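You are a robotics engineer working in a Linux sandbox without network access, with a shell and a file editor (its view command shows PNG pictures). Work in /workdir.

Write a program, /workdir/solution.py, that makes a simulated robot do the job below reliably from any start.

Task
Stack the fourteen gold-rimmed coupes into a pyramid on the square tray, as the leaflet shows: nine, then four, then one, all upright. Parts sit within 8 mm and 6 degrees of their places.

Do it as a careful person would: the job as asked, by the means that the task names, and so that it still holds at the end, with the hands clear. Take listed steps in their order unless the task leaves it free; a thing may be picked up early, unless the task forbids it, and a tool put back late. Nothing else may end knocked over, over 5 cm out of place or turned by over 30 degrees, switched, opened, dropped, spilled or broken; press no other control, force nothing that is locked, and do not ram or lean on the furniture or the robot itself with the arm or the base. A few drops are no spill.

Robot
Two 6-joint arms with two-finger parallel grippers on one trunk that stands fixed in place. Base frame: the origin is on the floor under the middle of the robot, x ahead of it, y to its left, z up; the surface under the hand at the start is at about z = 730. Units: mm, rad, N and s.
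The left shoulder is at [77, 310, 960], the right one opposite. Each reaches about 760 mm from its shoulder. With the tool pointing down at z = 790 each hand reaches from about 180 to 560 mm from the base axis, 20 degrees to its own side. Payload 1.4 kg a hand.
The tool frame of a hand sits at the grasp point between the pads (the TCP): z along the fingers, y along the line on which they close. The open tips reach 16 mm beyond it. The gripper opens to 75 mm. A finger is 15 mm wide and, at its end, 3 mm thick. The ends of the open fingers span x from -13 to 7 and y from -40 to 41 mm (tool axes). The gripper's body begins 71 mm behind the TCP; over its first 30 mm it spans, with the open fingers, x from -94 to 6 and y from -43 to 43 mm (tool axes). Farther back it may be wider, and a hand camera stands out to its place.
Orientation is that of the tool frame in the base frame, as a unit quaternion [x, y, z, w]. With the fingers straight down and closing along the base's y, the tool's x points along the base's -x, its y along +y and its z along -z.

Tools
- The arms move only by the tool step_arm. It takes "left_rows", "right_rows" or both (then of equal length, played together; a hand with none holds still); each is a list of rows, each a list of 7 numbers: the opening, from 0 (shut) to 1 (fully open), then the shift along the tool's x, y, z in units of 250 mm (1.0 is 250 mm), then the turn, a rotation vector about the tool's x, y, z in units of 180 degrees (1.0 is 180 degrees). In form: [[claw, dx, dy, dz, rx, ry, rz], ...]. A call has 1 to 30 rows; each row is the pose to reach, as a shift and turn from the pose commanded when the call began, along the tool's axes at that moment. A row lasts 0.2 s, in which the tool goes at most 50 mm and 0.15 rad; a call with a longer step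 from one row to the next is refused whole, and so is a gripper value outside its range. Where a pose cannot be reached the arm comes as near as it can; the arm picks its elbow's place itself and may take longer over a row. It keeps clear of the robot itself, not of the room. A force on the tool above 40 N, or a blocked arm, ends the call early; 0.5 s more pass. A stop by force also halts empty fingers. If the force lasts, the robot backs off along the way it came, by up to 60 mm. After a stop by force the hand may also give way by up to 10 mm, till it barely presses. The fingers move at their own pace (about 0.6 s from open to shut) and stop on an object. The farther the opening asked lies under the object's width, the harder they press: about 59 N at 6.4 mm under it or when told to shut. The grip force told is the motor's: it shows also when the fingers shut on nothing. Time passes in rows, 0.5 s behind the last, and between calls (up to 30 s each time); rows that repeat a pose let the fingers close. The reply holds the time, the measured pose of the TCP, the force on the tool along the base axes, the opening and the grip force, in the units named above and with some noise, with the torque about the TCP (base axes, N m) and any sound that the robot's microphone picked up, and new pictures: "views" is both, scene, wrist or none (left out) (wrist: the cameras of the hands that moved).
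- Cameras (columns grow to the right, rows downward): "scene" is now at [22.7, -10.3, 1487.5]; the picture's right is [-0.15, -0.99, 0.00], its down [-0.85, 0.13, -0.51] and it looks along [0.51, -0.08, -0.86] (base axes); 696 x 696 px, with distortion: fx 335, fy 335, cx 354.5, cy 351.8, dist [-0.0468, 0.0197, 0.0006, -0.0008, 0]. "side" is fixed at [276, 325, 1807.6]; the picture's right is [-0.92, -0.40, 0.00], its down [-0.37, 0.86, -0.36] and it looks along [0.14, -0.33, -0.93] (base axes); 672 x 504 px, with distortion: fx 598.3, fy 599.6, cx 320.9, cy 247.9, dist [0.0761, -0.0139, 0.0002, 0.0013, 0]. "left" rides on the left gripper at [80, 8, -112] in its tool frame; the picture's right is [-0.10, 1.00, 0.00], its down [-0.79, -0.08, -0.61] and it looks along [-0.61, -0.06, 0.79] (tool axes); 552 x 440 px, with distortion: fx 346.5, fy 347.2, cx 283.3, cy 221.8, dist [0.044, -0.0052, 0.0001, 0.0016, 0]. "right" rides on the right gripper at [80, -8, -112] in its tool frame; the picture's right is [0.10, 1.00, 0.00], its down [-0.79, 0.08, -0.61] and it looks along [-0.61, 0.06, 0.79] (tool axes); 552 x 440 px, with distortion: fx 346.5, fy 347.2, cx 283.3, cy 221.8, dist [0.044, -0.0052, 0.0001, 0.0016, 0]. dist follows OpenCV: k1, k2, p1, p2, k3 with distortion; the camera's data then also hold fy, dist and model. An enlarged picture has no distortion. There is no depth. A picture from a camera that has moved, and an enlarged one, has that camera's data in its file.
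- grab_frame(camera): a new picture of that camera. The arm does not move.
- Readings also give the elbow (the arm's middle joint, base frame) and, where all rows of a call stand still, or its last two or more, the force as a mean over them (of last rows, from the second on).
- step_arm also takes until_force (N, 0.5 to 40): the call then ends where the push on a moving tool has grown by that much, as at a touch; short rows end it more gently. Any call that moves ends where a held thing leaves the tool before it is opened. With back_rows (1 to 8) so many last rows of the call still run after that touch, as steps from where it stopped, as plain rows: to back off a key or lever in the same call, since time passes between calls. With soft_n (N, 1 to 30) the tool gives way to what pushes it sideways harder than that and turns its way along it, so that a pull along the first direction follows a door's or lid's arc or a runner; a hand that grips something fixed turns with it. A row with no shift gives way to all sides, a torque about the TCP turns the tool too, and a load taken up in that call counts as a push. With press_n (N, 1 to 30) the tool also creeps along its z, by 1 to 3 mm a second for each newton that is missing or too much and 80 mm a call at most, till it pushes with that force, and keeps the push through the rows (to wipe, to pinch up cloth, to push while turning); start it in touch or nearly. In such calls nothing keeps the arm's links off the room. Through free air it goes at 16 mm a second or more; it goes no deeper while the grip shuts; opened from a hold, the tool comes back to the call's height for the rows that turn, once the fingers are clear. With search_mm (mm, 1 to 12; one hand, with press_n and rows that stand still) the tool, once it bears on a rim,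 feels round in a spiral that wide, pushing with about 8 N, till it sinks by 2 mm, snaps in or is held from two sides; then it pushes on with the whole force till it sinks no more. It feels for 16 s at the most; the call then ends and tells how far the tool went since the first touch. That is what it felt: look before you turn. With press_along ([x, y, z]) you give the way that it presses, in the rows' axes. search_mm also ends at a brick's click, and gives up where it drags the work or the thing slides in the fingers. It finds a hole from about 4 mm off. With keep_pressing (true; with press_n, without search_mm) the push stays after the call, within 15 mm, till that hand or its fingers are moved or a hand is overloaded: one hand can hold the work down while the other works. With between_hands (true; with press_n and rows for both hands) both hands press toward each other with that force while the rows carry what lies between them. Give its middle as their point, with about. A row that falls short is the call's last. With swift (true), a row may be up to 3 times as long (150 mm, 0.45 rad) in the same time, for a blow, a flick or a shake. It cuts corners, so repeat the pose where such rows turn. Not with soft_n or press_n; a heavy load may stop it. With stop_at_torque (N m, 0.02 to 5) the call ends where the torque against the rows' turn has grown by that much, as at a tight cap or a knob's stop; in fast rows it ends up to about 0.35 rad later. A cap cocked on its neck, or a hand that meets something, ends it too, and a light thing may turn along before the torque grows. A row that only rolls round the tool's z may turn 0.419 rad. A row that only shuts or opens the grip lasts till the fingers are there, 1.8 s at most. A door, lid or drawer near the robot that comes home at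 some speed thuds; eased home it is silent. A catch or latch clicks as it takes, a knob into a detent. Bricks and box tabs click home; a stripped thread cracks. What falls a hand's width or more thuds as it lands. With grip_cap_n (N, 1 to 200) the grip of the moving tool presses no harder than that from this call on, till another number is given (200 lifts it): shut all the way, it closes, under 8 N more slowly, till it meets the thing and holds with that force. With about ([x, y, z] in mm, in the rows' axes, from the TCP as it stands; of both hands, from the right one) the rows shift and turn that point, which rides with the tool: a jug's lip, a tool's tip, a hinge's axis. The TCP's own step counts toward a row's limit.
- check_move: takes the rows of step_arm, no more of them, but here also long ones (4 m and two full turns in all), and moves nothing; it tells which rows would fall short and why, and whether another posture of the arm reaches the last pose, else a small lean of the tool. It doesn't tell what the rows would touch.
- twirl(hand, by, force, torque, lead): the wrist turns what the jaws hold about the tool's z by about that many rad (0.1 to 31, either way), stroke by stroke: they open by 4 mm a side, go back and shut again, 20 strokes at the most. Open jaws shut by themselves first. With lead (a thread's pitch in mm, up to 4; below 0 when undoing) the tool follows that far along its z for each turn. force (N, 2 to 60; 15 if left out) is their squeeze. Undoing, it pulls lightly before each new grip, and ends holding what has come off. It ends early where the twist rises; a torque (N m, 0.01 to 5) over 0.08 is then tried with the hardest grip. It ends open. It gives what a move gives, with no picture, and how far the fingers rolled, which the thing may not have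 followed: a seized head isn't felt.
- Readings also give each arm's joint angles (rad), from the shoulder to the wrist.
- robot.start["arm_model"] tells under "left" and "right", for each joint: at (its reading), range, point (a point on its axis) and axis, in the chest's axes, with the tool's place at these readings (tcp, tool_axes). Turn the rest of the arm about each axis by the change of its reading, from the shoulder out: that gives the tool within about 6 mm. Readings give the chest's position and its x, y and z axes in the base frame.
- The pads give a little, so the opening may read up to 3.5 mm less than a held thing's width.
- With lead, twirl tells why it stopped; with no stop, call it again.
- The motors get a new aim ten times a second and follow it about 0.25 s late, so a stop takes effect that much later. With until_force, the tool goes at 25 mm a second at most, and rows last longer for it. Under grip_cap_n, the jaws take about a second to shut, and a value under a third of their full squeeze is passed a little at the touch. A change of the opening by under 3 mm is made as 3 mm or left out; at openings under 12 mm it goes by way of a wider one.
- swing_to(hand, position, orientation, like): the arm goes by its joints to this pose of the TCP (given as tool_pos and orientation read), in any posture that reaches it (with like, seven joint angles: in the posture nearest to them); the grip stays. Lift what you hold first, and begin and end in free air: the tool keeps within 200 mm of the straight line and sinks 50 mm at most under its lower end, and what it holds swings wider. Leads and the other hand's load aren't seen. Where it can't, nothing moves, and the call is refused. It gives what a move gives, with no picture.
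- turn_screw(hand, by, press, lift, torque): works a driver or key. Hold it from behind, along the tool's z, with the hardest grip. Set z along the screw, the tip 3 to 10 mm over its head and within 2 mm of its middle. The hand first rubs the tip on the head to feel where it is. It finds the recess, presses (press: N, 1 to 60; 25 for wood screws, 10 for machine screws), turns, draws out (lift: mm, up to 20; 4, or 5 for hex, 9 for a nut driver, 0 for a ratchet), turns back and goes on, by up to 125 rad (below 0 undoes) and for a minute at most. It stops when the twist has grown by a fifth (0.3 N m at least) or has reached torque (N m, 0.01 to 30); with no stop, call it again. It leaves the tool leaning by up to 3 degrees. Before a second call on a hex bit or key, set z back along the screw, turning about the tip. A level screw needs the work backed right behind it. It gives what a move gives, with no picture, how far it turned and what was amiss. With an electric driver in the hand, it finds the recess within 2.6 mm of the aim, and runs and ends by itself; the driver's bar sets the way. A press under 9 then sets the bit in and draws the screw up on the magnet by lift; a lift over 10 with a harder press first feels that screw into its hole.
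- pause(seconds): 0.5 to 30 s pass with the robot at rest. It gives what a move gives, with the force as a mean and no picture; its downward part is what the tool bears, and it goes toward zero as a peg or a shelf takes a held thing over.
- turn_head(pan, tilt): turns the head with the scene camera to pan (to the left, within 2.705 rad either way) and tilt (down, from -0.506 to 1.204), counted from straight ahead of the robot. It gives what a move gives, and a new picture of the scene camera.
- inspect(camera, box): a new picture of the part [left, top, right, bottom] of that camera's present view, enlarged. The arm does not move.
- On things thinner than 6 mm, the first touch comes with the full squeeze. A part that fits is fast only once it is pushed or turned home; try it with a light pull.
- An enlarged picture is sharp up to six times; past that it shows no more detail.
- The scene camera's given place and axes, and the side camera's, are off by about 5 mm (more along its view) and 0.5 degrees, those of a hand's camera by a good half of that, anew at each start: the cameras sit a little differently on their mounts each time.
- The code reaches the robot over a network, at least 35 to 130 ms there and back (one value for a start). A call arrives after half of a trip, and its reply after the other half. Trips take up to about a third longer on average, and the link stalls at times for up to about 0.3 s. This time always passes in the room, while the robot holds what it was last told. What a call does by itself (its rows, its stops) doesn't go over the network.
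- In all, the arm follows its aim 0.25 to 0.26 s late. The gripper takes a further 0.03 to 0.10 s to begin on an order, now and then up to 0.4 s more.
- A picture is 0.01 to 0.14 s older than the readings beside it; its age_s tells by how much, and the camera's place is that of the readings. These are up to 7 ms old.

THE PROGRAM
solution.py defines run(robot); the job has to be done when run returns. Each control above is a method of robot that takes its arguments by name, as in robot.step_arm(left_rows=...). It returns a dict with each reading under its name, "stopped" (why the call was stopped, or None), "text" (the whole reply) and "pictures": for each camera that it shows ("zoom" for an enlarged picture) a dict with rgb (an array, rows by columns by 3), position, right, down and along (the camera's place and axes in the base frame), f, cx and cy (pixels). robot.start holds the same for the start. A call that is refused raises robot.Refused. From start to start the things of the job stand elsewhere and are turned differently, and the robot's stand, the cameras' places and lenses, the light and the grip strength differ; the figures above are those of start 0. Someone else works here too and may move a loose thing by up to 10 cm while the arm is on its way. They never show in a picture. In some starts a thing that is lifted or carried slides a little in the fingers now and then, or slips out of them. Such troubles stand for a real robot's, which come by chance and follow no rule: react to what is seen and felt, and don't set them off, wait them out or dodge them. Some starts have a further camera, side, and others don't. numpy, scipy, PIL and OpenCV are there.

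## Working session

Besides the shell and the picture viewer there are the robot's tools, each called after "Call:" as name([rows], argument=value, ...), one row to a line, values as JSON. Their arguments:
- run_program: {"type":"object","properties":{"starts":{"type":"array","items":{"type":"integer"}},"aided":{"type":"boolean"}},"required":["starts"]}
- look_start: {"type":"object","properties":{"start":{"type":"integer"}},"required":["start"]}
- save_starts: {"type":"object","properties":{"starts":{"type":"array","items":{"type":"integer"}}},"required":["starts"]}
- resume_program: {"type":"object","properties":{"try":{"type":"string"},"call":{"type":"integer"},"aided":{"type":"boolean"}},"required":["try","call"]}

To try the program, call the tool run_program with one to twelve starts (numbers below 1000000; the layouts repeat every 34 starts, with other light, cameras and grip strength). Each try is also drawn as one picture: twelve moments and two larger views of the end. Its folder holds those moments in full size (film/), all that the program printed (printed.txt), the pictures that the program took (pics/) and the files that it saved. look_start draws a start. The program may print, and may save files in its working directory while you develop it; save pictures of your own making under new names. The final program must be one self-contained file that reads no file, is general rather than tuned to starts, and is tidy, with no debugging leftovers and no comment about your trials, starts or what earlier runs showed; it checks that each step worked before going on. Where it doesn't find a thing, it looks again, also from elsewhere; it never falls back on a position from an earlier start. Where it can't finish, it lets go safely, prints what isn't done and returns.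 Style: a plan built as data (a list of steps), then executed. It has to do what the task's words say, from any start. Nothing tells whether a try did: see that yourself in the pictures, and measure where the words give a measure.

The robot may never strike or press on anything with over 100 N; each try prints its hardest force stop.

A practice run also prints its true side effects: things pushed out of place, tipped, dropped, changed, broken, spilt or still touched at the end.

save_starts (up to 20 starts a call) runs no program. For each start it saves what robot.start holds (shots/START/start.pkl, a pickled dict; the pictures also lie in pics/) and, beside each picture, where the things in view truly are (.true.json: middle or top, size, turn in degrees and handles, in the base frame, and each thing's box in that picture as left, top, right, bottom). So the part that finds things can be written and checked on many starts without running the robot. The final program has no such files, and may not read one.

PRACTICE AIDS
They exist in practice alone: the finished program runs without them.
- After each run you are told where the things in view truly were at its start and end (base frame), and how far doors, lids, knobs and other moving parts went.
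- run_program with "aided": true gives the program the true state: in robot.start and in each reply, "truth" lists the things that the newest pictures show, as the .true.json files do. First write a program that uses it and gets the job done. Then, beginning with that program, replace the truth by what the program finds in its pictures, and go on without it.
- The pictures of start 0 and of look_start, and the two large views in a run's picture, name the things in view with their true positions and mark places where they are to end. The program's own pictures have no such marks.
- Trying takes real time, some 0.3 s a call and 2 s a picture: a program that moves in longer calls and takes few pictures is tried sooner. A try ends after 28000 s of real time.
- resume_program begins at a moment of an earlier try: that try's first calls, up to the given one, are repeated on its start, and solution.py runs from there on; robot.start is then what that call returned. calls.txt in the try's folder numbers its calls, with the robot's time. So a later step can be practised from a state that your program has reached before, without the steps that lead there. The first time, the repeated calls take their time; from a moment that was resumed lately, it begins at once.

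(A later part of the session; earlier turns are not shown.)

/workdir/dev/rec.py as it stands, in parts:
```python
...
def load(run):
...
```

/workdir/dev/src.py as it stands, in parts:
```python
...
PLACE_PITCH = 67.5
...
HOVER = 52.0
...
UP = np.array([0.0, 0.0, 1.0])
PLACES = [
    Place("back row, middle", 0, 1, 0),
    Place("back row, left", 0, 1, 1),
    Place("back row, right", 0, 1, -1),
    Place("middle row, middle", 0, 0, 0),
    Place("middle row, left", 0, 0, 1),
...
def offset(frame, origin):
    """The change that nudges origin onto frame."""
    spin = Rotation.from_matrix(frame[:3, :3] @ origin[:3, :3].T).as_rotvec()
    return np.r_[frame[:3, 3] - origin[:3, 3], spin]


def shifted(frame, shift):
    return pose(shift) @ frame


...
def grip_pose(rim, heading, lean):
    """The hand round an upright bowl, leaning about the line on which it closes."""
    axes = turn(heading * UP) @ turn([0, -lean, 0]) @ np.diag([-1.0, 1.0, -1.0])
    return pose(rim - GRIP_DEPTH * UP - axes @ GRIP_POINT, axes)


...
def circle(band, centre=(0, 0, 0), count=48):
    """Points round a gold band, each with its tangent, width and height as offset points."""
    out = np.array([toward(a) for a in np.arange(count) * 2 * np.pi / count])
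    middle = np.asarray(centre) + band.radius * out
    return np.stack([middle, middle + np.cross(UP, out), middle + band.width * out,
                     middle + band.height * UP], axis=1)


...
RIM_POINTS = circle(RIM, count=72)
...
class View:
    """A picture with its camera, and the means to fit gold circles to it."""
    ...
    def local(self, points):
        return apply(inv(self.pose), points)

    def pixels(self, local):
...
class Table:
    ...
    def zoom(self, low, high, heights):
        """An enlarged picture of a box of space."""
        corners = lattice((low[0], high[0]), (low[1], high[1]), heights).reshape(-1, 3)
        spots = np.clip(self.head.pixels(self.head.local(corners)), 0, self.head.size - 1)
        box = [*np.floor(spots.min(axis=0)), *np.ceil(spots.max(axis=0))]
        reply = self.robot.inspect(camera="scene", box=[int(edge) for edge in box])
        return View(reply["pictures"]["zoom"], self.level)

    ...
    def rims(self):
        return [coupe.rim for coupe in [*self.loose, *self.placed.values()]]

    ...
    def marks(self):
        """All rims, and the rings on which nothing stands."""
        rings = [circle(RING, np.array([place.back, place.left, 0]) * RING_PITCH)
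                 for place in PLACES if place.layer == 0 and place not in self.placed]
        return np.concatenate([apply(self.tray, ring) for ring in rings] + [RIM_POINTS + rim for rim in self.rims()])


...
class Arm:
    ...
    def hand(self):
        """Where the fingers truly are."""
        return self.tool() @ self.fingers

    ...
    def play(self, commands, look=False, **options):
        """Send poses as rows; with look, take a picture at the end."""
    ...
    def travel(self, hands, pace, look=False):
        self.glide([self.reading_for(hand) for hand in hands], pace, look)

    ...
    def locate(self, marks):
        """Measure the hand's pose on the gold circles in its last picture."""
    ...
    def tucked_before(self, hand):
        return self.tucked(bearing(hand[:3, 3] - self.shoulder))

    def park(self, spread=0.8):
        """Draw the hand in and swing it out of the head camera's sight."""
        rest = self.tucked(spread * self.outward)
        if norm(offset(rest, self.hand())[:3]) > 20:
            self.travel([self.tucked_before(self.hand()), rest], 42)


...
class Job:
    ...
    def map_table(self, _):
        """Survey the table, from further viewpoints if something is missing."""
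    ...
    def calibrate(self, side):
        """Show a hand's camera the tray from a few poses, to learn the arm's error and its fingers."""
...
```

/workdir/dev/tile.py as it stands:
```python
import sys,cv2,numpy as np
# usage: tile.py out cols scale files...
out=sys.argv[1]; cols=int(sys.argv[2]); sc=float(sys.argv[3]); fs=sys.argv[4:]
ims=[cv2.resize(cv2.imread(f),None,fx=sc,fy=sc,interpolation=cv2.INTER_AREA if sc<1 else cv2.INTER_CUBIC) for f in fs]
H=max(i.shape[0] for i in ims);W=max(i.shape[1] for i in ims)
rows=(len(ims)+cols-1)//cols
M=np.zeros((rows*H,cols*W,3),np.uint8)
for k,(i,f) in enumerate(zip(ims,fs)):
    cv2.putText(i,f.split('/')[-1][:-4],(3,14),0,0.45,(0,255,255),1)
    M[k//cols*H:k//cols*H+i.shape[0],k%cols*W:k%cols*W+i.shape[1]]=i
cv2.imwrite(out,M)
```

```bash
cd /workdir && cat > dev/rel.py <<'E'
import sys,re,numpy as np
sys.path.insert(0,'dev'); from src import PLACES,PLACE_PITCH
np.set_printoptions(precision=1,suppress=True,linewidth=200)
num=lambda t:np.array([float(x) for x in re.findall(r'-?\d+\.?\d*',t)])
A=[]
for d in sys.argv[1:]:
    last=None; out=[]
    for l in open(d+'/log.txt'):
        l=l.split('] ',1)[1]
        if l.startswith('CHOSE'):
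            k=[i for i,p in enumerate(PLACES) if l.startswith('CHOSE '+p.name)][0]; h=np.radians(num(l.split('[')[2])[2]); last=None; n=0
        if ' lower ' in l: last=num(l.split('[')[1])[:3]; n+=1
        if l.startswith('survey') and last is not None:
            P=eval(l.split('placed')[1])
            if len(P)==k+1:
                e=np.array(P[k][:2])-(PLACE_PITCH-66)*np.array([PLACES[k].back,PLACES[k].left]); R=np.array([[np.cos(h),np.sin(h)],[-np.sin(h),np.cos(h)]])
                out.append(f'{k}:{last} {R@e-last[:2]} n{n}'); A.append(np.r_[last,R@e-last[:2]])
            last=None
    print(d,' | '.join(out).replace('  ',' '))
A=np.array(A);print(A.mean(0),A.std(0))
E
python3 dev/rel.py runs/008*; sed -n '/^\[231 /,/^\[243 /p' runs/008_start0/log.txt | cut -c1-170;  sed -n '/^\[28[6-9] /,/^\[292 /p' runs/008_start18/log.txt | cut -c1-200
```

```text
runs/008_start0 0:[-0.1 0.1 -0.2] [-0.2 -0.2] n4 | 1:[ 0.3 0.9 -0.1] [-0.5 -0.2] n5 | 2:[ 0.8 -0.1 -0. ] [ 0.2 -0.5] n4 | 3:[-0.3 -1.1 -0.1] [-1.4 0.5] n4 | 4:[ 1.4 -0.5 0.7] [-1.3 0.4] n4 | 5:[-0.3 0.8 -0. ] [-0.2 -0.3] n4 | 6:[ 0.6 0.2 -0.3] [-0.6 0.2] n5 | 7:[-0.5 -1.1 -0.3] [-1.3 0.6] n4 | 8:[-2.1 0. -0.1] [-0.3 -0.1] n8 | 9:[-0.3 -0.2 -0.2] [-1.2 0.4] n4 | 10:[0.5 0.1 0.6] [-0.6 -0.3] n3
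runs/008_start1 0:[0.9 0.3 1.6] [-0.4 -0.1] n8 | 1:[-0.1 -0.2 -0.1] [-0.3 -0.2] n4 | 2:[-0.1 -1.  1.4] [0.3 0. ] n5 | 3:[-0.3 0.6 0.1] [ 0.2 -0.3] n7 | 4:[ 0.9 -0.4 0.5] [-0.6 0.4] n7 | 5:[ 0.3 -0.1 0.6] [-0.5 -0.6] n6 | 6:[-0. -0.9 0.6] [0.1 1.3] n7 | 7:[ 0.7 -0.5 -0.1] [-1.1 0.2] n4 | 8:[-0.9 0.1 1.8] [-0.2 -0.6] n5 | 9:[-0.8 0.4 -0.2] [-0.6 -0.1] n6
runs/008_start18 0:[-0.1 -0.2 0.4] [-0. -0.3] n4 | 1:[ 0.  0.4 -0.2] [-2.1 0.2] n8 | 2:[ 0.5 1.2 -0.1] [ 0.1 -0.2] n3 | 3:[0.7 0.4 1.2] [0.1 1. ] n11 | 4:[-0.1 0.1 1.3] [-1.7 0.5] n7 | 5:[-0.6 1.  0.6] [ 0.4 -0.2] n5 | 6:[ 0.8 -0.4 0.8] [-0.2 0.4] n4 | 7:[-0.1 -0.5 -0.1] [-0.4 0.3] n5 | 8:[1.1 0.6 1. ] [-1.1 0.8] n5 | 9:[ 2.5 -0.1 -0.2] [-1.3 -0.1] n4
runs/008_start19 0:[0.2 1.3 1.9] [ 1.2 -0.2] n4 | 1:[-0.9 0.8 0.1] [-1.3 -0. ] n7 | 2:[ 0.8 -0.4 1.2] [-0.1 0.1] n6 | 3:[ 0.9 -0.5 0.9] [ 2.1 -0.1] n3 | 4:[1.6 0.1 2.3] [0.4 0.7] n7 | 5:[ 1.3 -1.2 1.4] [ 0.9 -0.3] n7 | 6:[ 1.5 -0.6 0.3] [0.9 0.3] n7 | 7:[ 0.7 -0.2 0.1] [0.7 0.3] n4 | 8:[ 0.4 -0.1 1.3] [ 1.4 -0. ] n3 | 9:[ 0.2 -0.3 -0.1] [ 0.1 -0. ] n3 | 10:[ 0.2 -0. -0.3] [-1.  0.1] n8
runs/008_start2 0:[0. 0.1 1. ] [ 0.1 -0.4] n5 | 1:[0.8 0.3 2.1] [-0.3 0.8] n7 | 2:[-0.5 -0.8 1.7] [-1. 0.] n5 | 3:[ 1.1 -0.9 1.5] [0.9 0.5] n3 | 4:[ 0.6 0.3 -0.3] [-0.4 0.9] n7 | 5:[ 0.1 -0.6 0.2] [ 0.8 -0.2] n8 | 6:[0.4 0.6 0.8] [0.1 1.4] n5 | 7:[-0.3 0.6 0.5] [-1.  0.7] n4 | 8:[0.1 0.6 0.2] [ 0.5 -0.2] n4 | 9:[-0.3 0.1 -0.2] [-0.4 -0.1] n3 | 10:[ 0.8 -0.2 -0.3] [-0.7 -0.4] n3
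runs/008_start3 0:[ 0.5 -0. -0.2] [-0.4 -0.8] n3 | 1:[ 0.5 -0.5 1.1] [-0.3 -0.7] n7 | 2:[0.8 0.2 1.8] [-1.1 -0.1] n6 | 3:[ 0.4 0.2 -0.4] [-0.6 0.6] n8 | 4:[ 0.4 -0.1 -0.4] [-0.7 1. ] n6 | 5:[-0.4 0.4 0.8] [-0.4 0.4] n4 | 6:[-0.5 0.3 -0.1] [-1.1 0.7] n4 | 7:[-1.7 -0.2 -0. ] [-1.2 0.5] n6 | 8:[-0.8 0.4 0.1] [-0.2 0.2] n5 | 9:[ 0.4 -0.9 0.1] [-0.2 0.3] n3 | 10:[ 1.9 -0.6 -0.2] [-0.3 -0.3] n3
[ 0.3 -0.   0.5 -0.3  0.1] [0.8 0.6 0.7 0.8 0.5]
[231 425s]    locate 1 89 0.98 [0.18 0.13 0.33] [ 0.42 -0.24 -0.08]
[231 425s]    rim 1 0.97 [ 0.07  0.03 -0.11] [ 0.28  0.29 -0.13]
[231 425s]   pick 52.0 [ 1.09 -0.7  -1.81] [-0.7   0.18  0.34] [-0.1   0.04  0.07]
[232 427s]    locate 1 85 0.97 [0.17 0.23 0.24] [ 0.23 -0.07 -0.08]
[232 427s]    rim 1 0.96 [ 0.13 -0.03 -0.28] [ 0.26  0.35 -0.12]
[232 427s]   pick 32 [-2.94 -1.45 -2.26] [-0.27  0.49  0.03] [-0.35  0.03  0.27]
[233 428s]    locate 1 83 0.97 [-0.04  0.19  0.22] [ 0.22 -0.01 -0.01]
[233 428s]    rim 1 0.96 [-0.07  0.    0.14] [ 0.23  0.25 -0.11]
[233 428s]   pick 32 [-0.62 -0.73  0.74] [-0.02  0.09  0.08] [-0.23  0.02  0.17]
[234 430s]    locate 1 81 0.99 [ 0.3   0.27 -0.24] [ 0.24 -0.08 -0.17]
[234 430s]    rim 1 0.99 [-0.11  0.    0.22] [ 0.09 -0.02 -0.04]
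[234 430s]   pick 0 [ 0.54 -0.35 -1.49] [ 0.07 -0.19  0.06] [-0.04 -0.    0.02]
[235 432s]   width 60.0
[236 434s]    rim 16 0.96 [11.07  0.32 25.81] [-0.16 -0.55  0.09]
[236 434s] SLID [-9.87 -0.36 -6.9 ] [ 1.19 -0.04 18.92] [-0.16 -0.55  0.09]
[236 434s]    locate 7 0 0.0 [0. 0. 0.] [0. 0. 0.]
[236 434s] NOLOCATE 0 0.0
[236 434s]   carry [ -2.9    1.49 -33.36] 0.42 held [ 1.19 -0.04 18.92] 58.8
[236 434s] TROUBLE deliver the coupe slid in the fingers 58.8
[237 436s]    rim 1 0.96 [-0.06 -0.01  0.13] [ 0.01 -0.05 -0.  ]
[237 436s]    locate 1 12 1.0 [ 0.58  0.6  -0.68] [0.36 0.19 0.1 ]
[237 436s] NOLOCATE 12 1.0
[237 436s]   carry [-3.96  0.69 -6.41] 0.88 held [ 1.13 -0.05 19.04] 58.8
[238 438s]    rim 1 0.96 [-0.    0.01  0.  ] [-0.01  0.03  0.  ]
[238 438s]    locate 7 0 0.0 [0. 0. 0.] [0. 0. 0.]
[238 438s] NOLOCATE 0 0.0
[238 438s]   lower 16 [ 3.02  1.59 22.47] [ 0.1  -0.36 -0.08] held [ 1.13 -0.04 19.04] lag [-0.51  1.43  0.54]
[239 440s]    rim 1 0.96 [ 0.03 -0.   -0.05] [ 0.02  0.03 -0.01]
[239 440s]    locate 7 0 0.0 [0. 0. 0.] [0. 0. 0.]
[239 440s] NOLOCATE 0 0.0
[239 440s]   lower 16 [-1.39  0.11 15.97] [-0.04 -0.2  -0.19] held [ 1.16 -0.04 19.  ] lag [-1.84  1.75  0.36]
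[240 442s]    rim 1 0.96 [-0.03  0.    0.02] [ 0.04 -0.01 -0.02]
[240 442s]    locate 7 0 0.0 [0. 0. 0.] [0. 0. 0.]
[240 442s] NOLOCATE 0 0.0
[240 442s]   lower 4.5 [ 1.38 -0.5   5.08] [-0.05 -0.08  0.18] held [ 1.13 -0.04 19.02] lag [-0.56  1.05  0.81]
[241 443s]    rim 1 0.96 [-0.02  0.01  0.04] [-0.07 -0.    0.03]
[241 443s]    locate 7 0 0.0 [0. 0. 0.] [0. 0. 0.]
[241 443s] NOLOCATE 0 0.0
[241 443s]   lower 4.5 [-1.09 -0.21  3.3 ] [0.01 0.38 0.2 ] held [ 1.12 -0.03 19.06] lag [-1.58  1.   -0.42]
[242 444s]    rim 1 0.96 [ 0.05 -0.01 -0.07] [ 0.02  0.06 -0.01]
[242 444s]    locate 7 0 0.0 [0. 0. 0.] [0. 0. 0.]
[242 444s] NOLOCATE 0 0.0
[242 444s]   lower -1 [ 0.92 -0.13  0.26] [ 0.03 -0.26 -0.05] held [ 1.16 -0.04 18.99] lag [-0.67  0.77  0.83]
[244 448s] TROUBLE set a coupe: second layer, back right the coupe slid in the fingers
[246 451s] view_tray 0.41 [0.01 0.02]
[248 451s] survey loose 4 placed [(1.9, -0.4, 2.7), (2.6, 2.2, 3.0), (2.4, -0.9, 0.1), (-1.7, 0.1, 0.3), (0.1, 1.3, 0.4), (-0.7, -1.5, 0.8), (-1.3, 0.4, 0.2), (-3.2, 2.4,
[249 451s] TEXT check_move ['every row is in reach']
[249 451s] CHOSE second layer, back right right [ 433.72 -341.17  812.13] [25.   -6.33 66.48] 55.22 15.61 [[434.0, -341.0, 848.0], [516.0, -202.0, 848.0], [516.0, -202.0,
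[250 457s]    locate 1 91 0.98 [-0.14  0.3   0.25] [ 0.24 -0.2  -0.02]
[250 457s]    rim 1 0.97 [ 0.22 -0.01 -0.47] [ 0.25  0.42 -0.11]
[250 457s]   pick 52.0 [ 1.87 -0.48 -0.7 ] [-0.16  0.11 -0.11] [-0.4   0.03  0.33]
[251 459s]    locate 1 87 0.97 [ 0.27 -0.34  0.56] [ 0.28 -0.01 -0.02]
[251 459s]    rim 1 0.96 [-0.02  0.01  0.1 ] [ 0.32  0.32 -0.15]
[251 459s]   pick 32 [-3.78 -0.4  -3.08] [-0.08  0.56 -0.06] [-0.34  0.03  0.25]
[252 460s]    locate 1 88 0.97 [ 0.04  0.39 -0.14] [ 0.21 -0.01 -0.03]
[252 460s]    rim 1 0.96 [ 0.04 -0.02 -0.08] [ 0.27  0.31 -0.12]
[252 460s]   pick 32 [ 0.05 -0.71  0.78] [ 0.03 -0.19 -0.03] [-0.41  0.03  0.3 ]
[253 462s]    locate 1 80 0.91 [ 0.23  0.68 -0.12] [ 0.22 -0.01  0.11]
[253 462s]    rim 1 0.99 [-0.2   0.02  0.39] [ 0.09 -0.   -0.04]
[253 462s]   pick 0 [ 0.81 -0.69 -0.85] [-0.01 -0.1   0.01] [-0.07  0.01  0.03]
[254 464s]   width 58.7
[255 466s]    rim 1 1.0 [-1.05  0.5  -1.17] [ 0.   -0.04 -0.  ]
[255 466s]    locate 7 0 0.0 [0. 0. 0.] [0. 0. 0.]
[255 466s] NOLOCATE 0 0.0
[255 466s]   carry [-2.1   1.15 -4.59] 1.07 held [-11.44  -0.18  -8.51] 58.7
[256 469s]    rim 1 0.93 [ 0.16  0.14 -0.13] [-0.02 -0.11  0.01]
[256 469s]    locate 1 191 0.82 [ 0.52 -0.19  0.35] [ 0.09 -0.21 -0.26]
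[256 469s]   carry [-1.85 -1.4  -0.42] 0.19 held [-11.29  -0.05  -8.64] 58.7
[257 471s]    rim 1 0.94 [-0.32  0.06  0.46] [ 0.12 -0.14 -0.06]
[257 471s]    locate 1 490 0.86 [-1.11  2.06 -0.38] [ 0.1  -0.19  0.12]
[257 471s]   carry [-3.51  3.26 -7.63] 0.78 held [-11.61   0.02  -8.19] 58.7
[258 473s]    rim 1 0.92 [-0.25 -0.18  0.23] [-0.13 -0.03  0.06]
[258 473s]    locate 1 341 0.78 [-0.1  -0.85 -0.25] [-0.14 -0.12 -0.13]
[258 473s]   carry [-0.65 -2.22 -0.46] 0.44 held [-11.86  -0.16  -7.95] 58.7
[259 475s]    rim 1 0.94 [ 0.09  0.06 -0.11] [ 0.04  0.01 -0.02]
[259 475s]    locate 1 361 0.85 [-0.22 -0.16  0.03] [-0.12 -0.05 -0.06]
[259 475s]   lower 16 [-0.7  -0.42 16.83] [ 0.04  0.3  -0.23] held [-11.77  -0.1   -8.07] lag [-0.83 -1.08  0.94]
[260 477s]    rim 1 0.9 [-0.21  0.04  0.23] [-0.06 -0.15  0.03]
[260 477s]    locate 1 379 0.86 [-0.05  0.58 -0.43] [-0.01  0.02  0.07]
[260 477s]   lower 4.5 [0.08 0.77 3.04] [ 0.15 -0.02  0.13] held [-11.98  -0.06  -7.84] lag [-1.48 -1.63 -0.08]
[261 478s]    rim 1 0.85 [ 0.19 -0.03 -0.23] [-0.03  0.11  0.01]
[261 478s]    locate 1 387 0.87 [-0.29  0.05  0.1 ] [ 0.05 -0.14 -0.12]
[261 478s]   lower -1 [0.54 0.1  0.57] [ 0.09 -0.01  0.19] held [-11.79  -0.09  -8.06] lag [-1.06 -0.84  1.16]
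[265 487s] view_tray 0.38 [-0.05 -0.01]
[272 487s] survey loose 4 placed [(2.1, 0.9, 3.3), (2.6, 2.2, 3.1), (3.0, -1.3, 3.5), (-1.6, 0.1, 0.1), (0.1, 1.3, 0.3), (-0.7, -1.4, 0.3), (-1.3, 0.4, 0.2), (-3.2, 2.4, 
[273 487s] TEXT check_move ['every row is in reach']
[273 487s] CHOSE second layer, front left left [470.03 341.39 812.13] [ 25.     5.73 -23.06] 225.95 14.14 [[470.0, 341.0, 848.0], [392.0, 113.0, 848.0], [392.0, 113.0, 93
[274 493s]    locate 1 72 1.0 [-0.55 -0.48  1.07] [-0.36 -0.33 -0.01]
[274 493s]    rim 1 1.0 [-0.   -0.01  0.02] [-0.2   0.1   0.09]
[274 493s]   pick 52.0 [ 3.28 -0.68 -1.26] [ 0.35 -0.28  0.1 ] [ 0.01 -0.01 -0.02]
[275 495s]    locate 1 72 1.0 [-0.39  0.4   0.32] [-0.45 -0.08 -0.  ]
[275 495s]    rim 1 1.0 [-0.04 -0.02  0.06] [-0.25 -0.02  0.12]
[275 495s]   pick 32 [-2.93  0.49 -1.8 ] [-0.    0.49  0.21] [ 0.08 -0.02 -0.06]
[276 496s]    locate 1 72 1.0 [-0.01 -0.31  0.04] [-0.29 -0.07 -0.  ]
[276 496s]    rim 1 1.0 [ 0.06  0.03 -0.12] [-0.17  0.02  0.08]
[276 496s]   pick 32 [-1.19  0.78 -0.34] [ 0.13  0.14 -0.01] [-0.03 -0.    0.02]
[277 498s]    locate 1 69 0.96 [-0.26 -0.3   0.51] [-0.4  -0.04 -0.  ]
[277 498s]    rim 1 0.96 [-0.1  -0.04  0.14] [-0.17 -0.04  0.08]
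[277 498s]   pick 0 [ 0.01  0.76 -2.36] [ 0.24 -0.1  -0.12] [ 0.13 -0.03 -0.06]
[278 500s]   width 59.3
[279 502s]    rim 1 1.0 [-2.33 -0.49 -0.93] [ 0.03 -0.23 -0.01]
[279 502s]    locate 1 0 0.0 [0. 0. 0.] [0. 0. 0.]
[279 502s] NOLOCATE 0 0.0
[279 502s]   carry [-0.37  0.37 -4.62] 0.9 held [-11.36   0.22  -7.24] 59.3
[280 505s]    rim 1 0.97 [-0.49 -0.14  0.59] [ 0.01 -0.33 -0.  ]
[280 505s]    locate 1 215 0.56 [ 0.31  0.86 -0.  ] [-0.19  0.01 -0.01]
[280 505s]   carry [-0.59  2.74 -1.78] 0.03 held [-11.85   0.09  -6.66] 59.3
[281 507s]    rim 1 0.99 [ 0.19  0.09 -0.22] [ 0.03  0.17 -0.02]
[281 507s]    locate 1 394 0.82 [-0.36 -0.03 -0.34] [-0.06 -0.1   0.21]
[281 507s]   carry [-2.64  1.12 -6.39] 1.06 held [-11.66   0.18  -6.88] 59.3
[282 510s]    rim 1 0.96 [-0.13 -0.03  0.13] [ 0.09  0.04 -0.04]
[282 510s]    locate 1 375 0.71 [-0.46  0.14 -1.01] [ 0.02 -0.44  0.07]
[282 510s]   carry [-2.29  0.73 -1.97] 0.21 held [-11.79   0.15  -6.75] 59.3
[283 512s]    rim 1 0.92 [0.   0.02 0.01] [-0.    0.07  0.  ]
[283 512s]    locate 1 382 0.72 [-0.69 -0.76 -0.42] [ 0.04 -0.03 -0.  ]
[283 512s]   lower 16 [ 0.18 -0.99 18.99] [ 0.16  0.28 -0.04] held [-11.79   0.17  -6.73] lag [-1.95  0.7   2.32]
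[284 514s]    rim 1 0.96 [ 0.17  0.01 -0.18] [ 0.05  0.01 -0.02]
[284 514s]    locate 1 425 0.8 [-0.88 -0.89 -0.52] [ 0.17 -0.08 -0.16]
[284 514s]   lower 4.5 [-1.1  -0.67  2.96] [-0.01  0.21 -0.05] held [-11.62   0.18  -6.91] lag [-2.41  1.07  0.85]
[285 515s]    rim 1 1.0 [-0.04 -0.    0.06] [ 0.05  0.07 -0.02]
[285 515s]    locate 1 414 0.78 [-0.42 -0.45 -0.04] [-0.01 -0.05 -0.01]
[285 515s]   lower 4.5 [ 0.2  -0.71  3.5 ] [-0.09  0.16 -0.04] held [-11.66   0.18  -6.85] lag [-2.41  0.61 -0.27]
[286 516s]    rim 1 0.9 [ 0.06  0.03 -0.1 ] [ 0.12  0.08 -0.06]
[286 516s]    locate 1 417 0.79 [-0.51 -0.24 -0.16] [-0.01 -0.03 -0.04]
[286 516s]   lower -1 [ 1.23 -0.33 -0.37] [-0.4  -0.36  0.01] held [-11.6    0.21  -6.95] lag [-1.04 -0.42  0.16]
[290 525s] view_tray 0.36 [ 0.06 -0.03]
[297 525s] survey loose 3 placed [(2.3, 1.9, 1.5), (3.0, -1.3, 3.5), (-1.3, -0.3, 1.8), (0.3, 1.6, 1.9), (-0.7, -1.5, 0.3), (-1.2, 0.5, 0.1), (-3.2, 2.3, 0.2), (-3.1, -3.
[297 525s] TROUBLE set a coupe: back row, middle no coupe can be brought there
[298 525s] view_tray 0.36 [0.03 0.01]
[302 525s] survey loose 3 placed [(2.3, 1.9, 1.6), (3.0, -1.3, 3.5), (-1.3, -0.3, 1.8), (0.3, 1.6, 2.0), (-0.7, -1.4, 0.3), (-1.2, 0.5, 0.1), (-3.2, 2.3, 0.1), (-3.1, -3.
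[302 525s] TROUBLE set a coupe: back row, middle no coupe can be brought there
[303 525s] view_tray 0.37 [-0.02  0.  ]
[310 525s] survey loose 3 placed [(2.3, 2.0, 1.5), (3.0, -1.3, 3.4), (-1.2, -0.3, 2.1), (0.2, 1.6, 2.0), (-0.6, -1.4, 0.3), (-1.2, 0.4, 0.1), (-3.2, 2.3, 0.1), (-3.1, -3.
[310 525s] TROUBLE set a coupe: back row, middle no coupe can be brought there
[311 525s] view_tray 0.36 [0.02 0.01]
[315 525s] survey loose 3 placed [(2.3, 1.9, 1.5), (3.0, -1.4, 3.5), (-1.3, -0.3, 1.8), (0.3, 1.5, 1.9), (-0.7, -1.5, 0.3), (-1.2, 0.5, 0.1), (-3.2, 2.3, 0.1), (-3.1, -3.
[315 525s] TROUBLE set a coupe: back row, middle no coupe can be brought there
[316 525s] view_tray 0.36 [-0.03 -0.  ]
[323 525s] survey loose 3 placed [(2.3, 2.0, 1.5), (3.0, -1.3, 3.4), (-1.2, -0.3, 2.0), (0.2, 1.6, 2.0), (-0.6, -1.5, 0.3), (-1.2, 0.4, 0.0), (-3.2, 2.3, 0.0), (-3.1, -3.
[289 470s] survey loose 3 placed [(2.9, 0.2, 4.3), (1.4, 3.8, 2.3), (2.0, -1.3, 4.4), (1.7, 0.9, 0.6), (-0.7, 3.3, 0.6), (-0.5, -1.0, 0.3), (-0.9, -0.1, 0.4), (-2.0, 2.0, 0.2), (-2.5, -0.4, 0.5), (1.7
[290 470s] TEXT check_move ['every row is in reach']
[290 470s] CHOSE second layer, front left left [694.16 205.1  823.71] [ 44.    -8.51 -30.62] 131.13 13.59 [[694.0, 205.0, 860.0], [563.0, 225.0, 860.0], [442.0, 88.0, 860.0], [442.0, 88.0, 945.0], [46
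[291 478s]    locate 7 3 0.04 [ 1.27 -0.75  1.72] [-0.01 -0.    0.01]
[291 478s] NOLOCATE 3 0.04
[292 480s] TROUBLE set a coupe: second layer, front left things are not where they were
```

```bash
cd /workdir && cat > dev/show.py <<'E'
import sys,subprocess; sys.path.insert(0,'dev'); from rec import *
# show.py scale cols run:call ...
fs=[];cache={}
for a in sys.argv[3:]:
    run,n=a.split(':'); calls=cache.setdefault(run,load('runs/'+run))
    fs+=[p['file'] for p in calls[int(n)][2]['pictures'].values()]
subprocess.run(['python3','dev/tile.py','dev/o.png',sys.argv[2],sys.argv[1]]+fs)
E
python3 dev/show.py 0.8 3 008_start0:234 008_start0:236 008_start19:253 008_start18:289 008_start18:290 008_start18:291
```

```text
(no output)
```

View /workdir/dev/o.png

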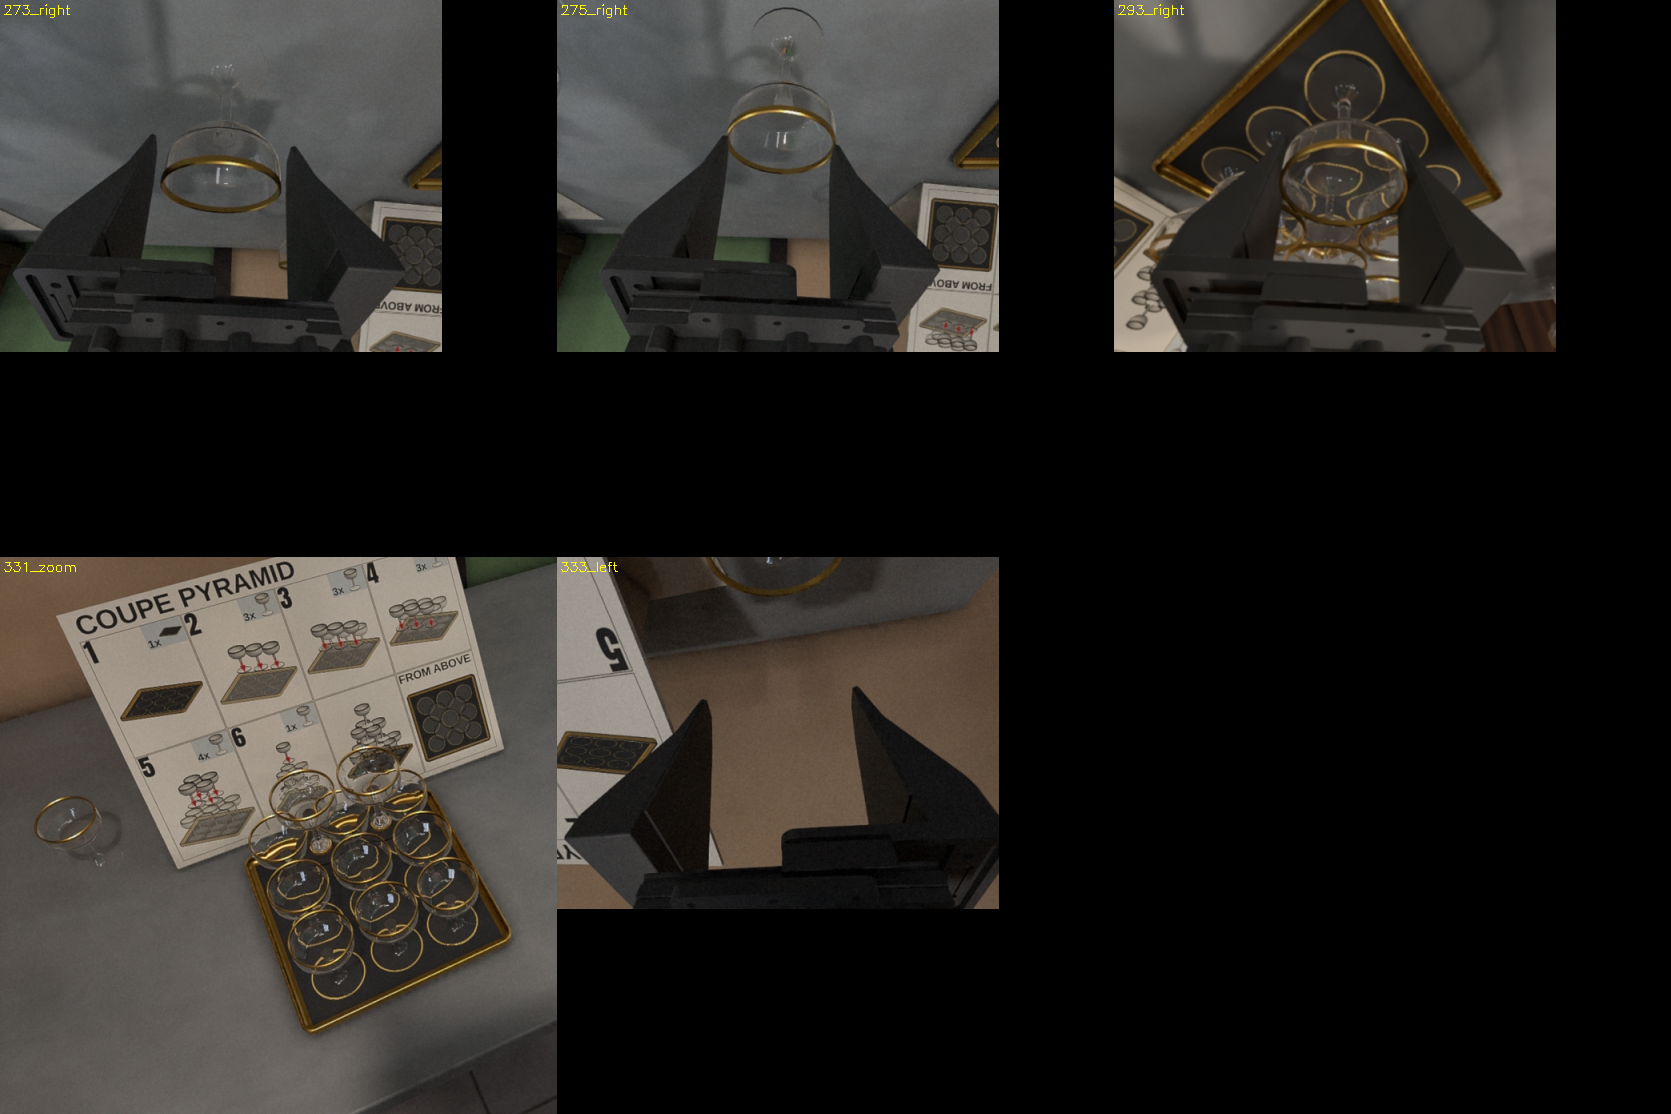

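```bash
cd /workdir && python3 - <<'E'
import sys; sys.path.insert(0,'dev'); from rec import *
calls=load('runs/008_start18')
for n in (291,292):
    r=calls[n][2]; print(r['left_tool_pos'],r['left_orientation'],r['left_joint angles'],r['left_ft_force'],len(calls[n][1]['left_rows']),[(t['name'],t['centre']) for t in r.get('truth',[])][:4], r['pictures'].get('left',{}).get('position'))
for n in range(12,20):
    r=calls[n][2]; print(r.get('left_tool_pos'),r.get('left_joint angles'))
print([t for t in calls[289][2]['truth'] if t['name']=='leaflet'])
E
grep CHOSE runs/008_start18/log.txt | cut -c1-130; grep -m8 locate runs/008_start18/log.txt
```

```text
[691.1, 202.2, 853.0] [0.076, 0.934, -0.015, 0.348] [0.161, 1.168, 0.0, 0.642, 0.62, 1.595, -0.01] [10.6, -2.2, -0.4] 28 [('square drip tray', [497.0, -70.0, 737.0]), ('gold-rimmed coupe', [498.0, -69.0, 779.0]), ('gold-rimmed coupe', [561.0, 2.0, 779.0]), ('gold-rimmed coupe', [493.0, -1.0, 779.0])] [560.6 229.  884.9]
[684.9, 203.2, 901.5] [0.076, 0.935, -0.014, 0.345] [0.161, 1.168, 0.0, 0.445, 0.824, 1.597, -0.01] [8.0, -1.0, 2.0] 7 [('square drip tray', [497.0, -70.0, 737.0]), ('gold-rimmed coupe', [498.0, -69.0, 779.0]), ('gold-rimmed coupe', [561.0, 2.0, 779.0]), ('gold-rimmed coupe', [493.0, -1.0, 779.0])] None
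None None
[230.2, 158.4, 990.7] [0.691, -0.344, 0.0, 2.063, 1.08, 1.569, 0.002]
[349.1, 59.4, 934.5] [0.693, 0.342, 0.0, 1.59, 0.958, 1.571, 0.003]
[405.9, 16.4, 890.2] [0.695, 0.492, 0.0, 1.581, 0.644, 1.587, -0.017]
[464.2, -31.5, 885.0] [0.693, 0.628, 0.0, 1.457, 0.433, 1.587, -0.019]
[358.7, 177.9, 876.3] [0.387, 0.021, 0.0, 2.26, 0.379, 1.539, -0.11]
[374.4, 269.0, 875.9] [0.089, 0.08, 0.0, 2.171, 0.524, 1.501, -0.204]
[302.3, 254.9, 878.1] [0.197, -0.054, 0.0, 2.279, 0.698, 1.543, -0.183]
[]
[35 48s] CHOSE back row, middle right [ 498.17 -265.27  823.71] [25.    1.53 24.73] 14.46 91.91 [[498.0, -265.0, 860.0], [563.0, -
[53 81s] CHOSE back row, left left [501.27 117.48 823.71] [ 35.   -22.48 -54.49] 15.21 14.24 [[501.0, 117.0, 860.0], [563.0, 7.0, 
[76 122s] CHOSE back row, right right [ 589.63 -266.28  823.71] [25.    3.64 66.09] 35.06 15.16 [[590.0, -266.0, 860.0], [561.0, -
[93 155s] CHOSE middle row, middle left [396.32 136.95 823.71] [ 30.   -25.87 -27.83] 14.07 14.81 [[396.0, 137.0, 860.0], [496.0, 
[100 168s] CHOSE middle row, middle left [342.62 139.4  823.71] [ 30.   -29.62 -27.82] 22.6 14.81 [[343.0, 139.0, 860.0], [496.0, 
[124 210s] CHOSE middle row, left left [588.07 138.61 823.71] [ 30.  -17.  -40.4] 27.12 3.16 [[588.0, 139.0, 860.0], [561.0, 147.0
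[147 250s] CHOSE middle row, right right [ 374.63 -253.97  823.71] [30.    8.33 44.35] 21.63 3.95 [[375.0, -254.0, 860.0], [500.0,
[165 282s] CHOSE front row, middle left [484.88 223.7  823.71] [ 25.   -10.18 -26.73] 38.77 14.23 [[485.0, 224.0, 860.0], [418.0, 
[184 318s] CHOSE front row, left left [378.92 237.88 823.71] [ 30.   -11.03 -42.18] 90.75 3.45 [[379.0, 238.0, 860.0], [427.0, 1.0
[202 351s] CHOSE front row, right right [ 481.33 -359.39  823.71] [30.   -8.02 47.32] 27.12 3.9 [[481.0, -359.0, 860.0], [432.0, -
[221 384s] CHOSE second layer, back left left [535.53 343.95 823.71] [ 35.     5.29 -35.1 ] 115.3 56.94 [[536.0, 344.0, 860.0], [5
[240 419s] CHOSE second layer, back right right [ 634.63 -375.09  823.71] [25.   -7.44 64.74] 22.0 14.32 [[635.0, -375.0, 860.0], 
[290 470s] CHOSE second layer, front left left [694.16 205.1  823.71] [ 44.    -8.51 -30.62] 131.13 13.59 [[694.0, 205.0, 860.0], 
[14 15s]    locate 7 501 0.97 [  3.6  -10.53   9.67] [-3.86 -2.18  1.19]
[15 17s]    locate 1 529 1.0 [-1.8   2.33 -0.32] [ 0.08  0.03 -0.09]
[16 19s]    locate 1 318 0.96 [-0.6   1.05  0.31] [ 0.21 -0.01 -0.17]
[17 21s]    locate 1 548 0.95 [1.64 1.13 4.12] [-0.14 -0.35  0.02]
[18 23s]    locate 1 417 0.86 [-0.13 -0.65  0.9 ] [-0.23 -0.39  0.04]
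[19 25s]    locate 1 353 0.92 [ 0.73  0.78 -1.  ] [-0.11 -0.02  0.31]
[25 34s]    locate 7 553 0.99 [ 2.41  5.81 11.39] [-1.53 -1.4   1.73]
[26 37s]    locate 1 536 1.0 [-1.14 -1.04 -1.26] [0.04 0.19 0.09]
```

```bash
cd /workdir && python3 - <<'E'
import sys; sys.path.insert(0,'dev'); from rec import *; from src import *
calls=load('runs/008_start18')
r=calls[291][2]; p=pic(calls[291]); print(p['file'],p.get('age_s'),p['along'])
print([t for t in r['truth'] if t['centre'][0]>680])
v=View(p); print(v.pixels(v.local(np.array([[688,205,816.],[719,205,816]]))))
import json,glob
for f in sorted(glob.glob('runs/008_start18/pics/*left.json'))[-3:]: print(f,json.load(open(f)))
print(len(calls[291][1]['left_rows']),np.round(calls[291][1]['left_rows'][-4:],3),calls[290][2].get('clock'),r['clock'])
E
```

```text
runs/008_start18/pics/333_left.png 0.045 [ 0.9582 -0.202  -0.2025]
[{'name': 'gold-rimmed coupe', 'centre': [688.0, 205.0, 774.0], 'size': [62.0, 62.0, 88.0], 'yaw': -58.0, 'tilt': 0, 'foot_top_z': [730.0, 818.0]}, {'name': 'leaflet', 'centre': [735.0, -85.0, 863.0], 'size': [420.0, 193.0, 265.0], 'yaw': -89.0, 'tilt': 0, 'foot_top_z': [730.0, 995.0]}]
[[280.85516883 119.61906862]
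 [295.38322985 148.82069464]]
runs/008_start18/pics/271_left.json {'position': [433.6, 51.5, 947.2], 'right': [0.6542, 0.7515, 0.0848], 'down': [0.2309, -0.3053, 0.9238], 'along': [0.7202, -0.5849, -0.3733], 'f': 346.5, 'cx': 283.3, 'cy': 221.8, 'fy': 347.2, 'dist': [0.044, -0.0052, 0.0001, 0.0016, 0], 'model': 'radial', 'age_s': 0.035}
runs/008_start18/pics/272_left.json {'position': [435.1, 50.2, 942.8], 'right': [0.6527, 0.7527, 0.0863], 'down': [0.2223, -0.2992, 0.9279], 'along': [0.7243, -0.5865, -0.3626], 'f': 346.5, 'cx': 283.3, 'cy': 221.8, 'fy': 347.2, 'dist': [0.044, -0.0052, 0.0001, 0.0016, 0], 'model': 'radial', 'age_s': 0.028}
runs/008_start18/pics/333_left.json {'position': [560.6, 229.0, 884.9], 'right': [0.2237, 0.9705, 0.0902], 'down': [0.1783, -0.1317, 0.9752], 'along': [0.9582, -0.202, -0.2025], 'f': 346.5, 'cx': 283.3, 'cy': 221.8, 'fy': 347.2, 'dist': [0.044, -0.0052, 0.0001, 0.0016, 0], 'model': 'radial', 'age_s': 0.045}
28 [[ 1.     0.357 -2.335  0.327  0.192 -0.118  0.383]
 [ 1.     0.342 -2.434  0.361  0.197 -0.125  0.381]
 [ 1.     0.334 -2.484  0.378  0.199 -0.129  0.379]
 [ 1.     0.334 -2.484  0.378  0.199 -0.129  0.379]] None 478.2
```

```bash
cd /workdir && python3 - <<'E'
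import sys; sys.path.insert(0,'dev'); from rec import *; from src import *
calls=load('runs/008_start18')
p=pic(calls[291]); v=View(p); im=p['rgb'][...,::-1].copy(); print(im.shape)
for u,w in v.pixels(v.local(RIM_POINTS[:,0]+[688,205,816.5])): cv2.circle(im,(int(u),int(w)),1,(0,0,255))
cv2.imwrite('dev/o.png',im)
E
ls runs/008_start18/film; ls runs/008_start18/pics | grep -v zoom | grep png | tail -8
```

```text
(440, 552, 3)
00_0s.png
01_25s.png
02_62s.png
03_100s.png
04_145s.png
05_210s.png
06_336s.png
07_465s.png
08_499s.png
09_518s.png
10_535s.png
11_549s.png
365_scene.png
377_scene.png
383_scene.png
395_scene.png
405_scene.png
411_scene.png
439_scene.png
449_scene.png
```

View /workdir/dev/o.png

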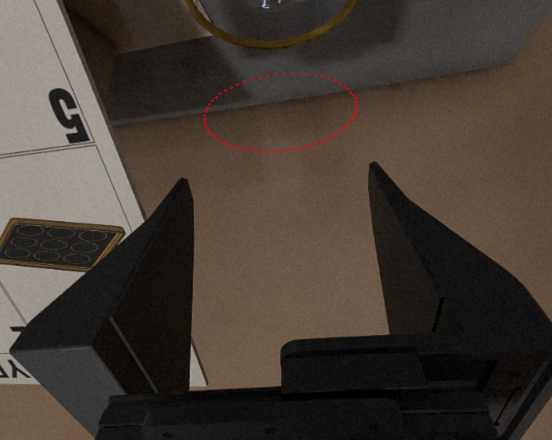

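```bash
cd /workdir && cat dev/src.py > solution.py && cat >> solution.py <<'E'

def run(robot):
    job = Job(robot); job.map_table(None); job.calibrate('left'); arm = job.arms['left']; arm.park()
    rim = max(job.table.rims(), key=lambda r: r[0])
    h = grip_pose(rim + HOVER*UP, np.radians(-8.5), np.radians(44))
    arm.travel([arm.tucked_before(h), h], 42, look=True)
    def rep():
        print(arm.reading[:3,3], arm.angles, offset(arm.reading, arm.command), offset(arm.hand(), h), arm.locate(job.table.marks()))
    rep()
    arm.play([arm.command]*3, True); rep()
    arm.play([arm.command]*10, True); rep()
    job.table.zoom(rim[:2]-200, rim[:2]+100, (800, 950))
    for d in (30, 60, 100, 160):
        arm.travel([shifted(h, [-d, d*.15, 0])], 20, look=True); rep()
E
cat dev/wrap.py >> solution.py
```

```text
(no output)
```

Call:
run_program(starts=[18], aided=true)

```text
start 18: the program ran to its end; ended at 46 s after 28 calls; force stops 0; side effects: none; picture: runs/009_start18/film.png
truly, at the start (base frame, mm): square drip tray middle [497.0, -70.0, 737.0], turned -88.0 degrees; gold-rimmed coupe middle [391.0, 135.0, 774.0], turned -90.0 degrees; gold-rimmed coupe middle [496.0, 116.0, 774.0], turned -101.0 degrees; gold-rimmed coupe middle [583.0, 137.0, 774.0], turned -86.0 degrees; gold-rimmed coupe middle [373.0, 236.0, 774.0], turned -83.0 degrees; gold-rimmed coupe middle [479.0, 222.0, 774.0], turned -62.0 degrees; gold-rimmed coupe middle [688.0, 205.0, 774.0], turned -58.0 degrees; gold-rimmed coupe middle [530.0, 342.0, 774.0], turned -101.0 degrees; gold-rimmed coupe middle [370.0, -257.0, 774.0], turned -106.0 degrees; gold-rimmed coupe middle [494.0, -268.0, 774.0], turned -101.0 degrees; gold-rimmed coupe middle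 [585.0, -269.0, 774.0], turned -91.0 degrees; gold-rimmed coupe middle [367.0, -361.0, 774.0], turned -71.0 degrees; gold-rimmed coupe middle [477.0, -362.0, 774.0], turned -84.0 degrees; gold-rimmed coupe middle [631.0, -377.0, 774.0], turned -99.0 degrees; gold-rimmed coupe middle [566.0, -467.0, 774.0], turned -78.0 degrees; red seal middle [445.0, -730.0, 752.0], turned -90.0 degrees
truly, at the end (base frame, mm): square drip tray middle [497.0, -70.0, 737.0], turned -88.0 degrees; gold-rimmed coupe middle [391.0, 135.0, 774.0], turned -90.0 degrees; gold-rimmed coupe middle [496.0, 116.0, 774.0], turned -101.0 degrees; gold-rimmed coupe middle [583.0, 137.0, 774.0], turned -86.0 degrees; gold-rimmed coupe middle [373.0, 236.0, 774.0], turned -83.0 degrees; gold-rimmed coupe middle [479.0, 222.0, 774.0], turned -62.0 degrees; gold-rimmed coupe middle [688.0, 205.0, 774.0], turned -58.0 degrees; gold-rimmed coupe middle [530.0, 342.0, 774.0], turned -101.0 degrees; gold-rimmed coupe middle [370.0, -257.0, 774.0], turned -106.0 degrees; gold-rimmed coupe middle [494.0, -268.0, 774.0], turned -101.0 degrees; gold-rimmed coupe middle [585.0, -269.0, 774.0], turned -91.0 degrees; gold-rimmed coupe middle [367.0, -361.0, 774.0], turned -71.0 degrees; gold-rimmed coupe middle [477.0, -362.0, 774.0], turned -84.0 degrees; gold-rimmed coupe middle [631.0, -377.0, 774.0], turned -99.0 degrees; gold-rimmed coupe middle [566.0, -467.0, 774.0], turned -78.0 degrees; leaflet middle [735.0, -85.0, 863.0], turned -89.0 degrees
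[687.9 204.3 848.7] [ 0.16  1.18  0.62  0.65  1.59 -0.02] [-1.84  0.61  1.18 -0.    0.01 -0.  ] [-0.91  0.01 -0.27 -0.    0.01  0.  ] False
[690.3 203.7 848.8] [ 0.16  1.18  0.63  0.63  1.59 -0.02] [ 0.56  0.01  1.28 -0.   -0.   -0.  ] [ 0.93 -1.22  0.07 -0.   -0.   -0.  ] True
[690.2 203.7 848.5] [ 0.16  1.18  0.64  0.63  1.59 -0.02] [ 0.46  0.01  0.98 -0.   -0.   -0.  ] [-2.62 -1.46  3.89 -0.   -0.01 -0.  ] True
[652.  210.3 822.6] [ 0.16  1.01  1.04  0.45  1.59 -0.02] [-11.11   0.92 -20.75   0.01   0.05  -0.  ] [-39.3    4.57 -22.57   0.     0.05   0.  ] True
[635.5 213.4 843.1] [ 0.16  0.86  1.25  0.33  1.59 -0.02] [-0.94 -0.93 -5.68 -0.    0.01  0.  ] [-59.91   7.45  -6.72  -0.     0.01   0.  ] False
[594.7 220.2 842.4] [ 0.16  0.7   1.54  0.2   1.59 -0.02] [-0.33 -0.36 -4.84 -0.    0.01 -0.  ] [-99.26  13.99  -5.9   -0.     0.01   0.  ] True
[532.5 229.9 837.1] [ 0.16  0.52  1.88  0.07  1.59 -0.02] [ 0.2  -0.35 -3.54 -0.    0.01 -0.  ] [-158.47   22.88   -5.19   -0.      0.01   -0.  ] True
real 34 cpu 4
```

```bash
cd /workdir && tail -12 runs/009_start18/log.txt; python3 dev/tile.py dev/o.png 4 0.55 $(ls runs/009_start18/pics/*.png | tail -8)
```

```text
[18 23s]    locate 1 418 0.85 [ 0.17 -0.79  0.9 ] [-0.11 -0.35  0.07]
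[19 24s]    locate 1 354 0.93 [ 0.87  1.33 -0.82] [ 0.02 -0.15  0.35]
[19 24s] fingers left [ 3.75 -2.25 -1.5 ] 0.82
[21 34s]    locate 7 0 0.0 [0. 0. 0.] [0. 0. 0.]
[21 34s] NOLOCATE 0 0.0
[22 36s]    locate 1 69 0.96 [-3.76 -0.19  4.34] [-0.04 -0.37 -0.  ]
[23 38s]    locate 1 68 0.94 [-0.59  0.04  0.38] [ 0.05  0.1  -0.  ]
[25 40s]    locate 7 96 0.96 [-4.56  0.21 -4.74] [-0.03  1.09 -0.08]
[26 42s]    locate 7 5 0.05 [-1.84 -1.04 -1.31] [-0.62  0.71  0.36]
[26 42s] NOLOCATE 5 0.05
[27 44s]    locate 1 104 0.72 [1.73 0.62 5.42] [-0.26 -0.27 -0.75]
[28 46s]    locate 1 211 0.92 [ 2.35 -0.1   1.94] [-0.09  0.01 -0.19]
```

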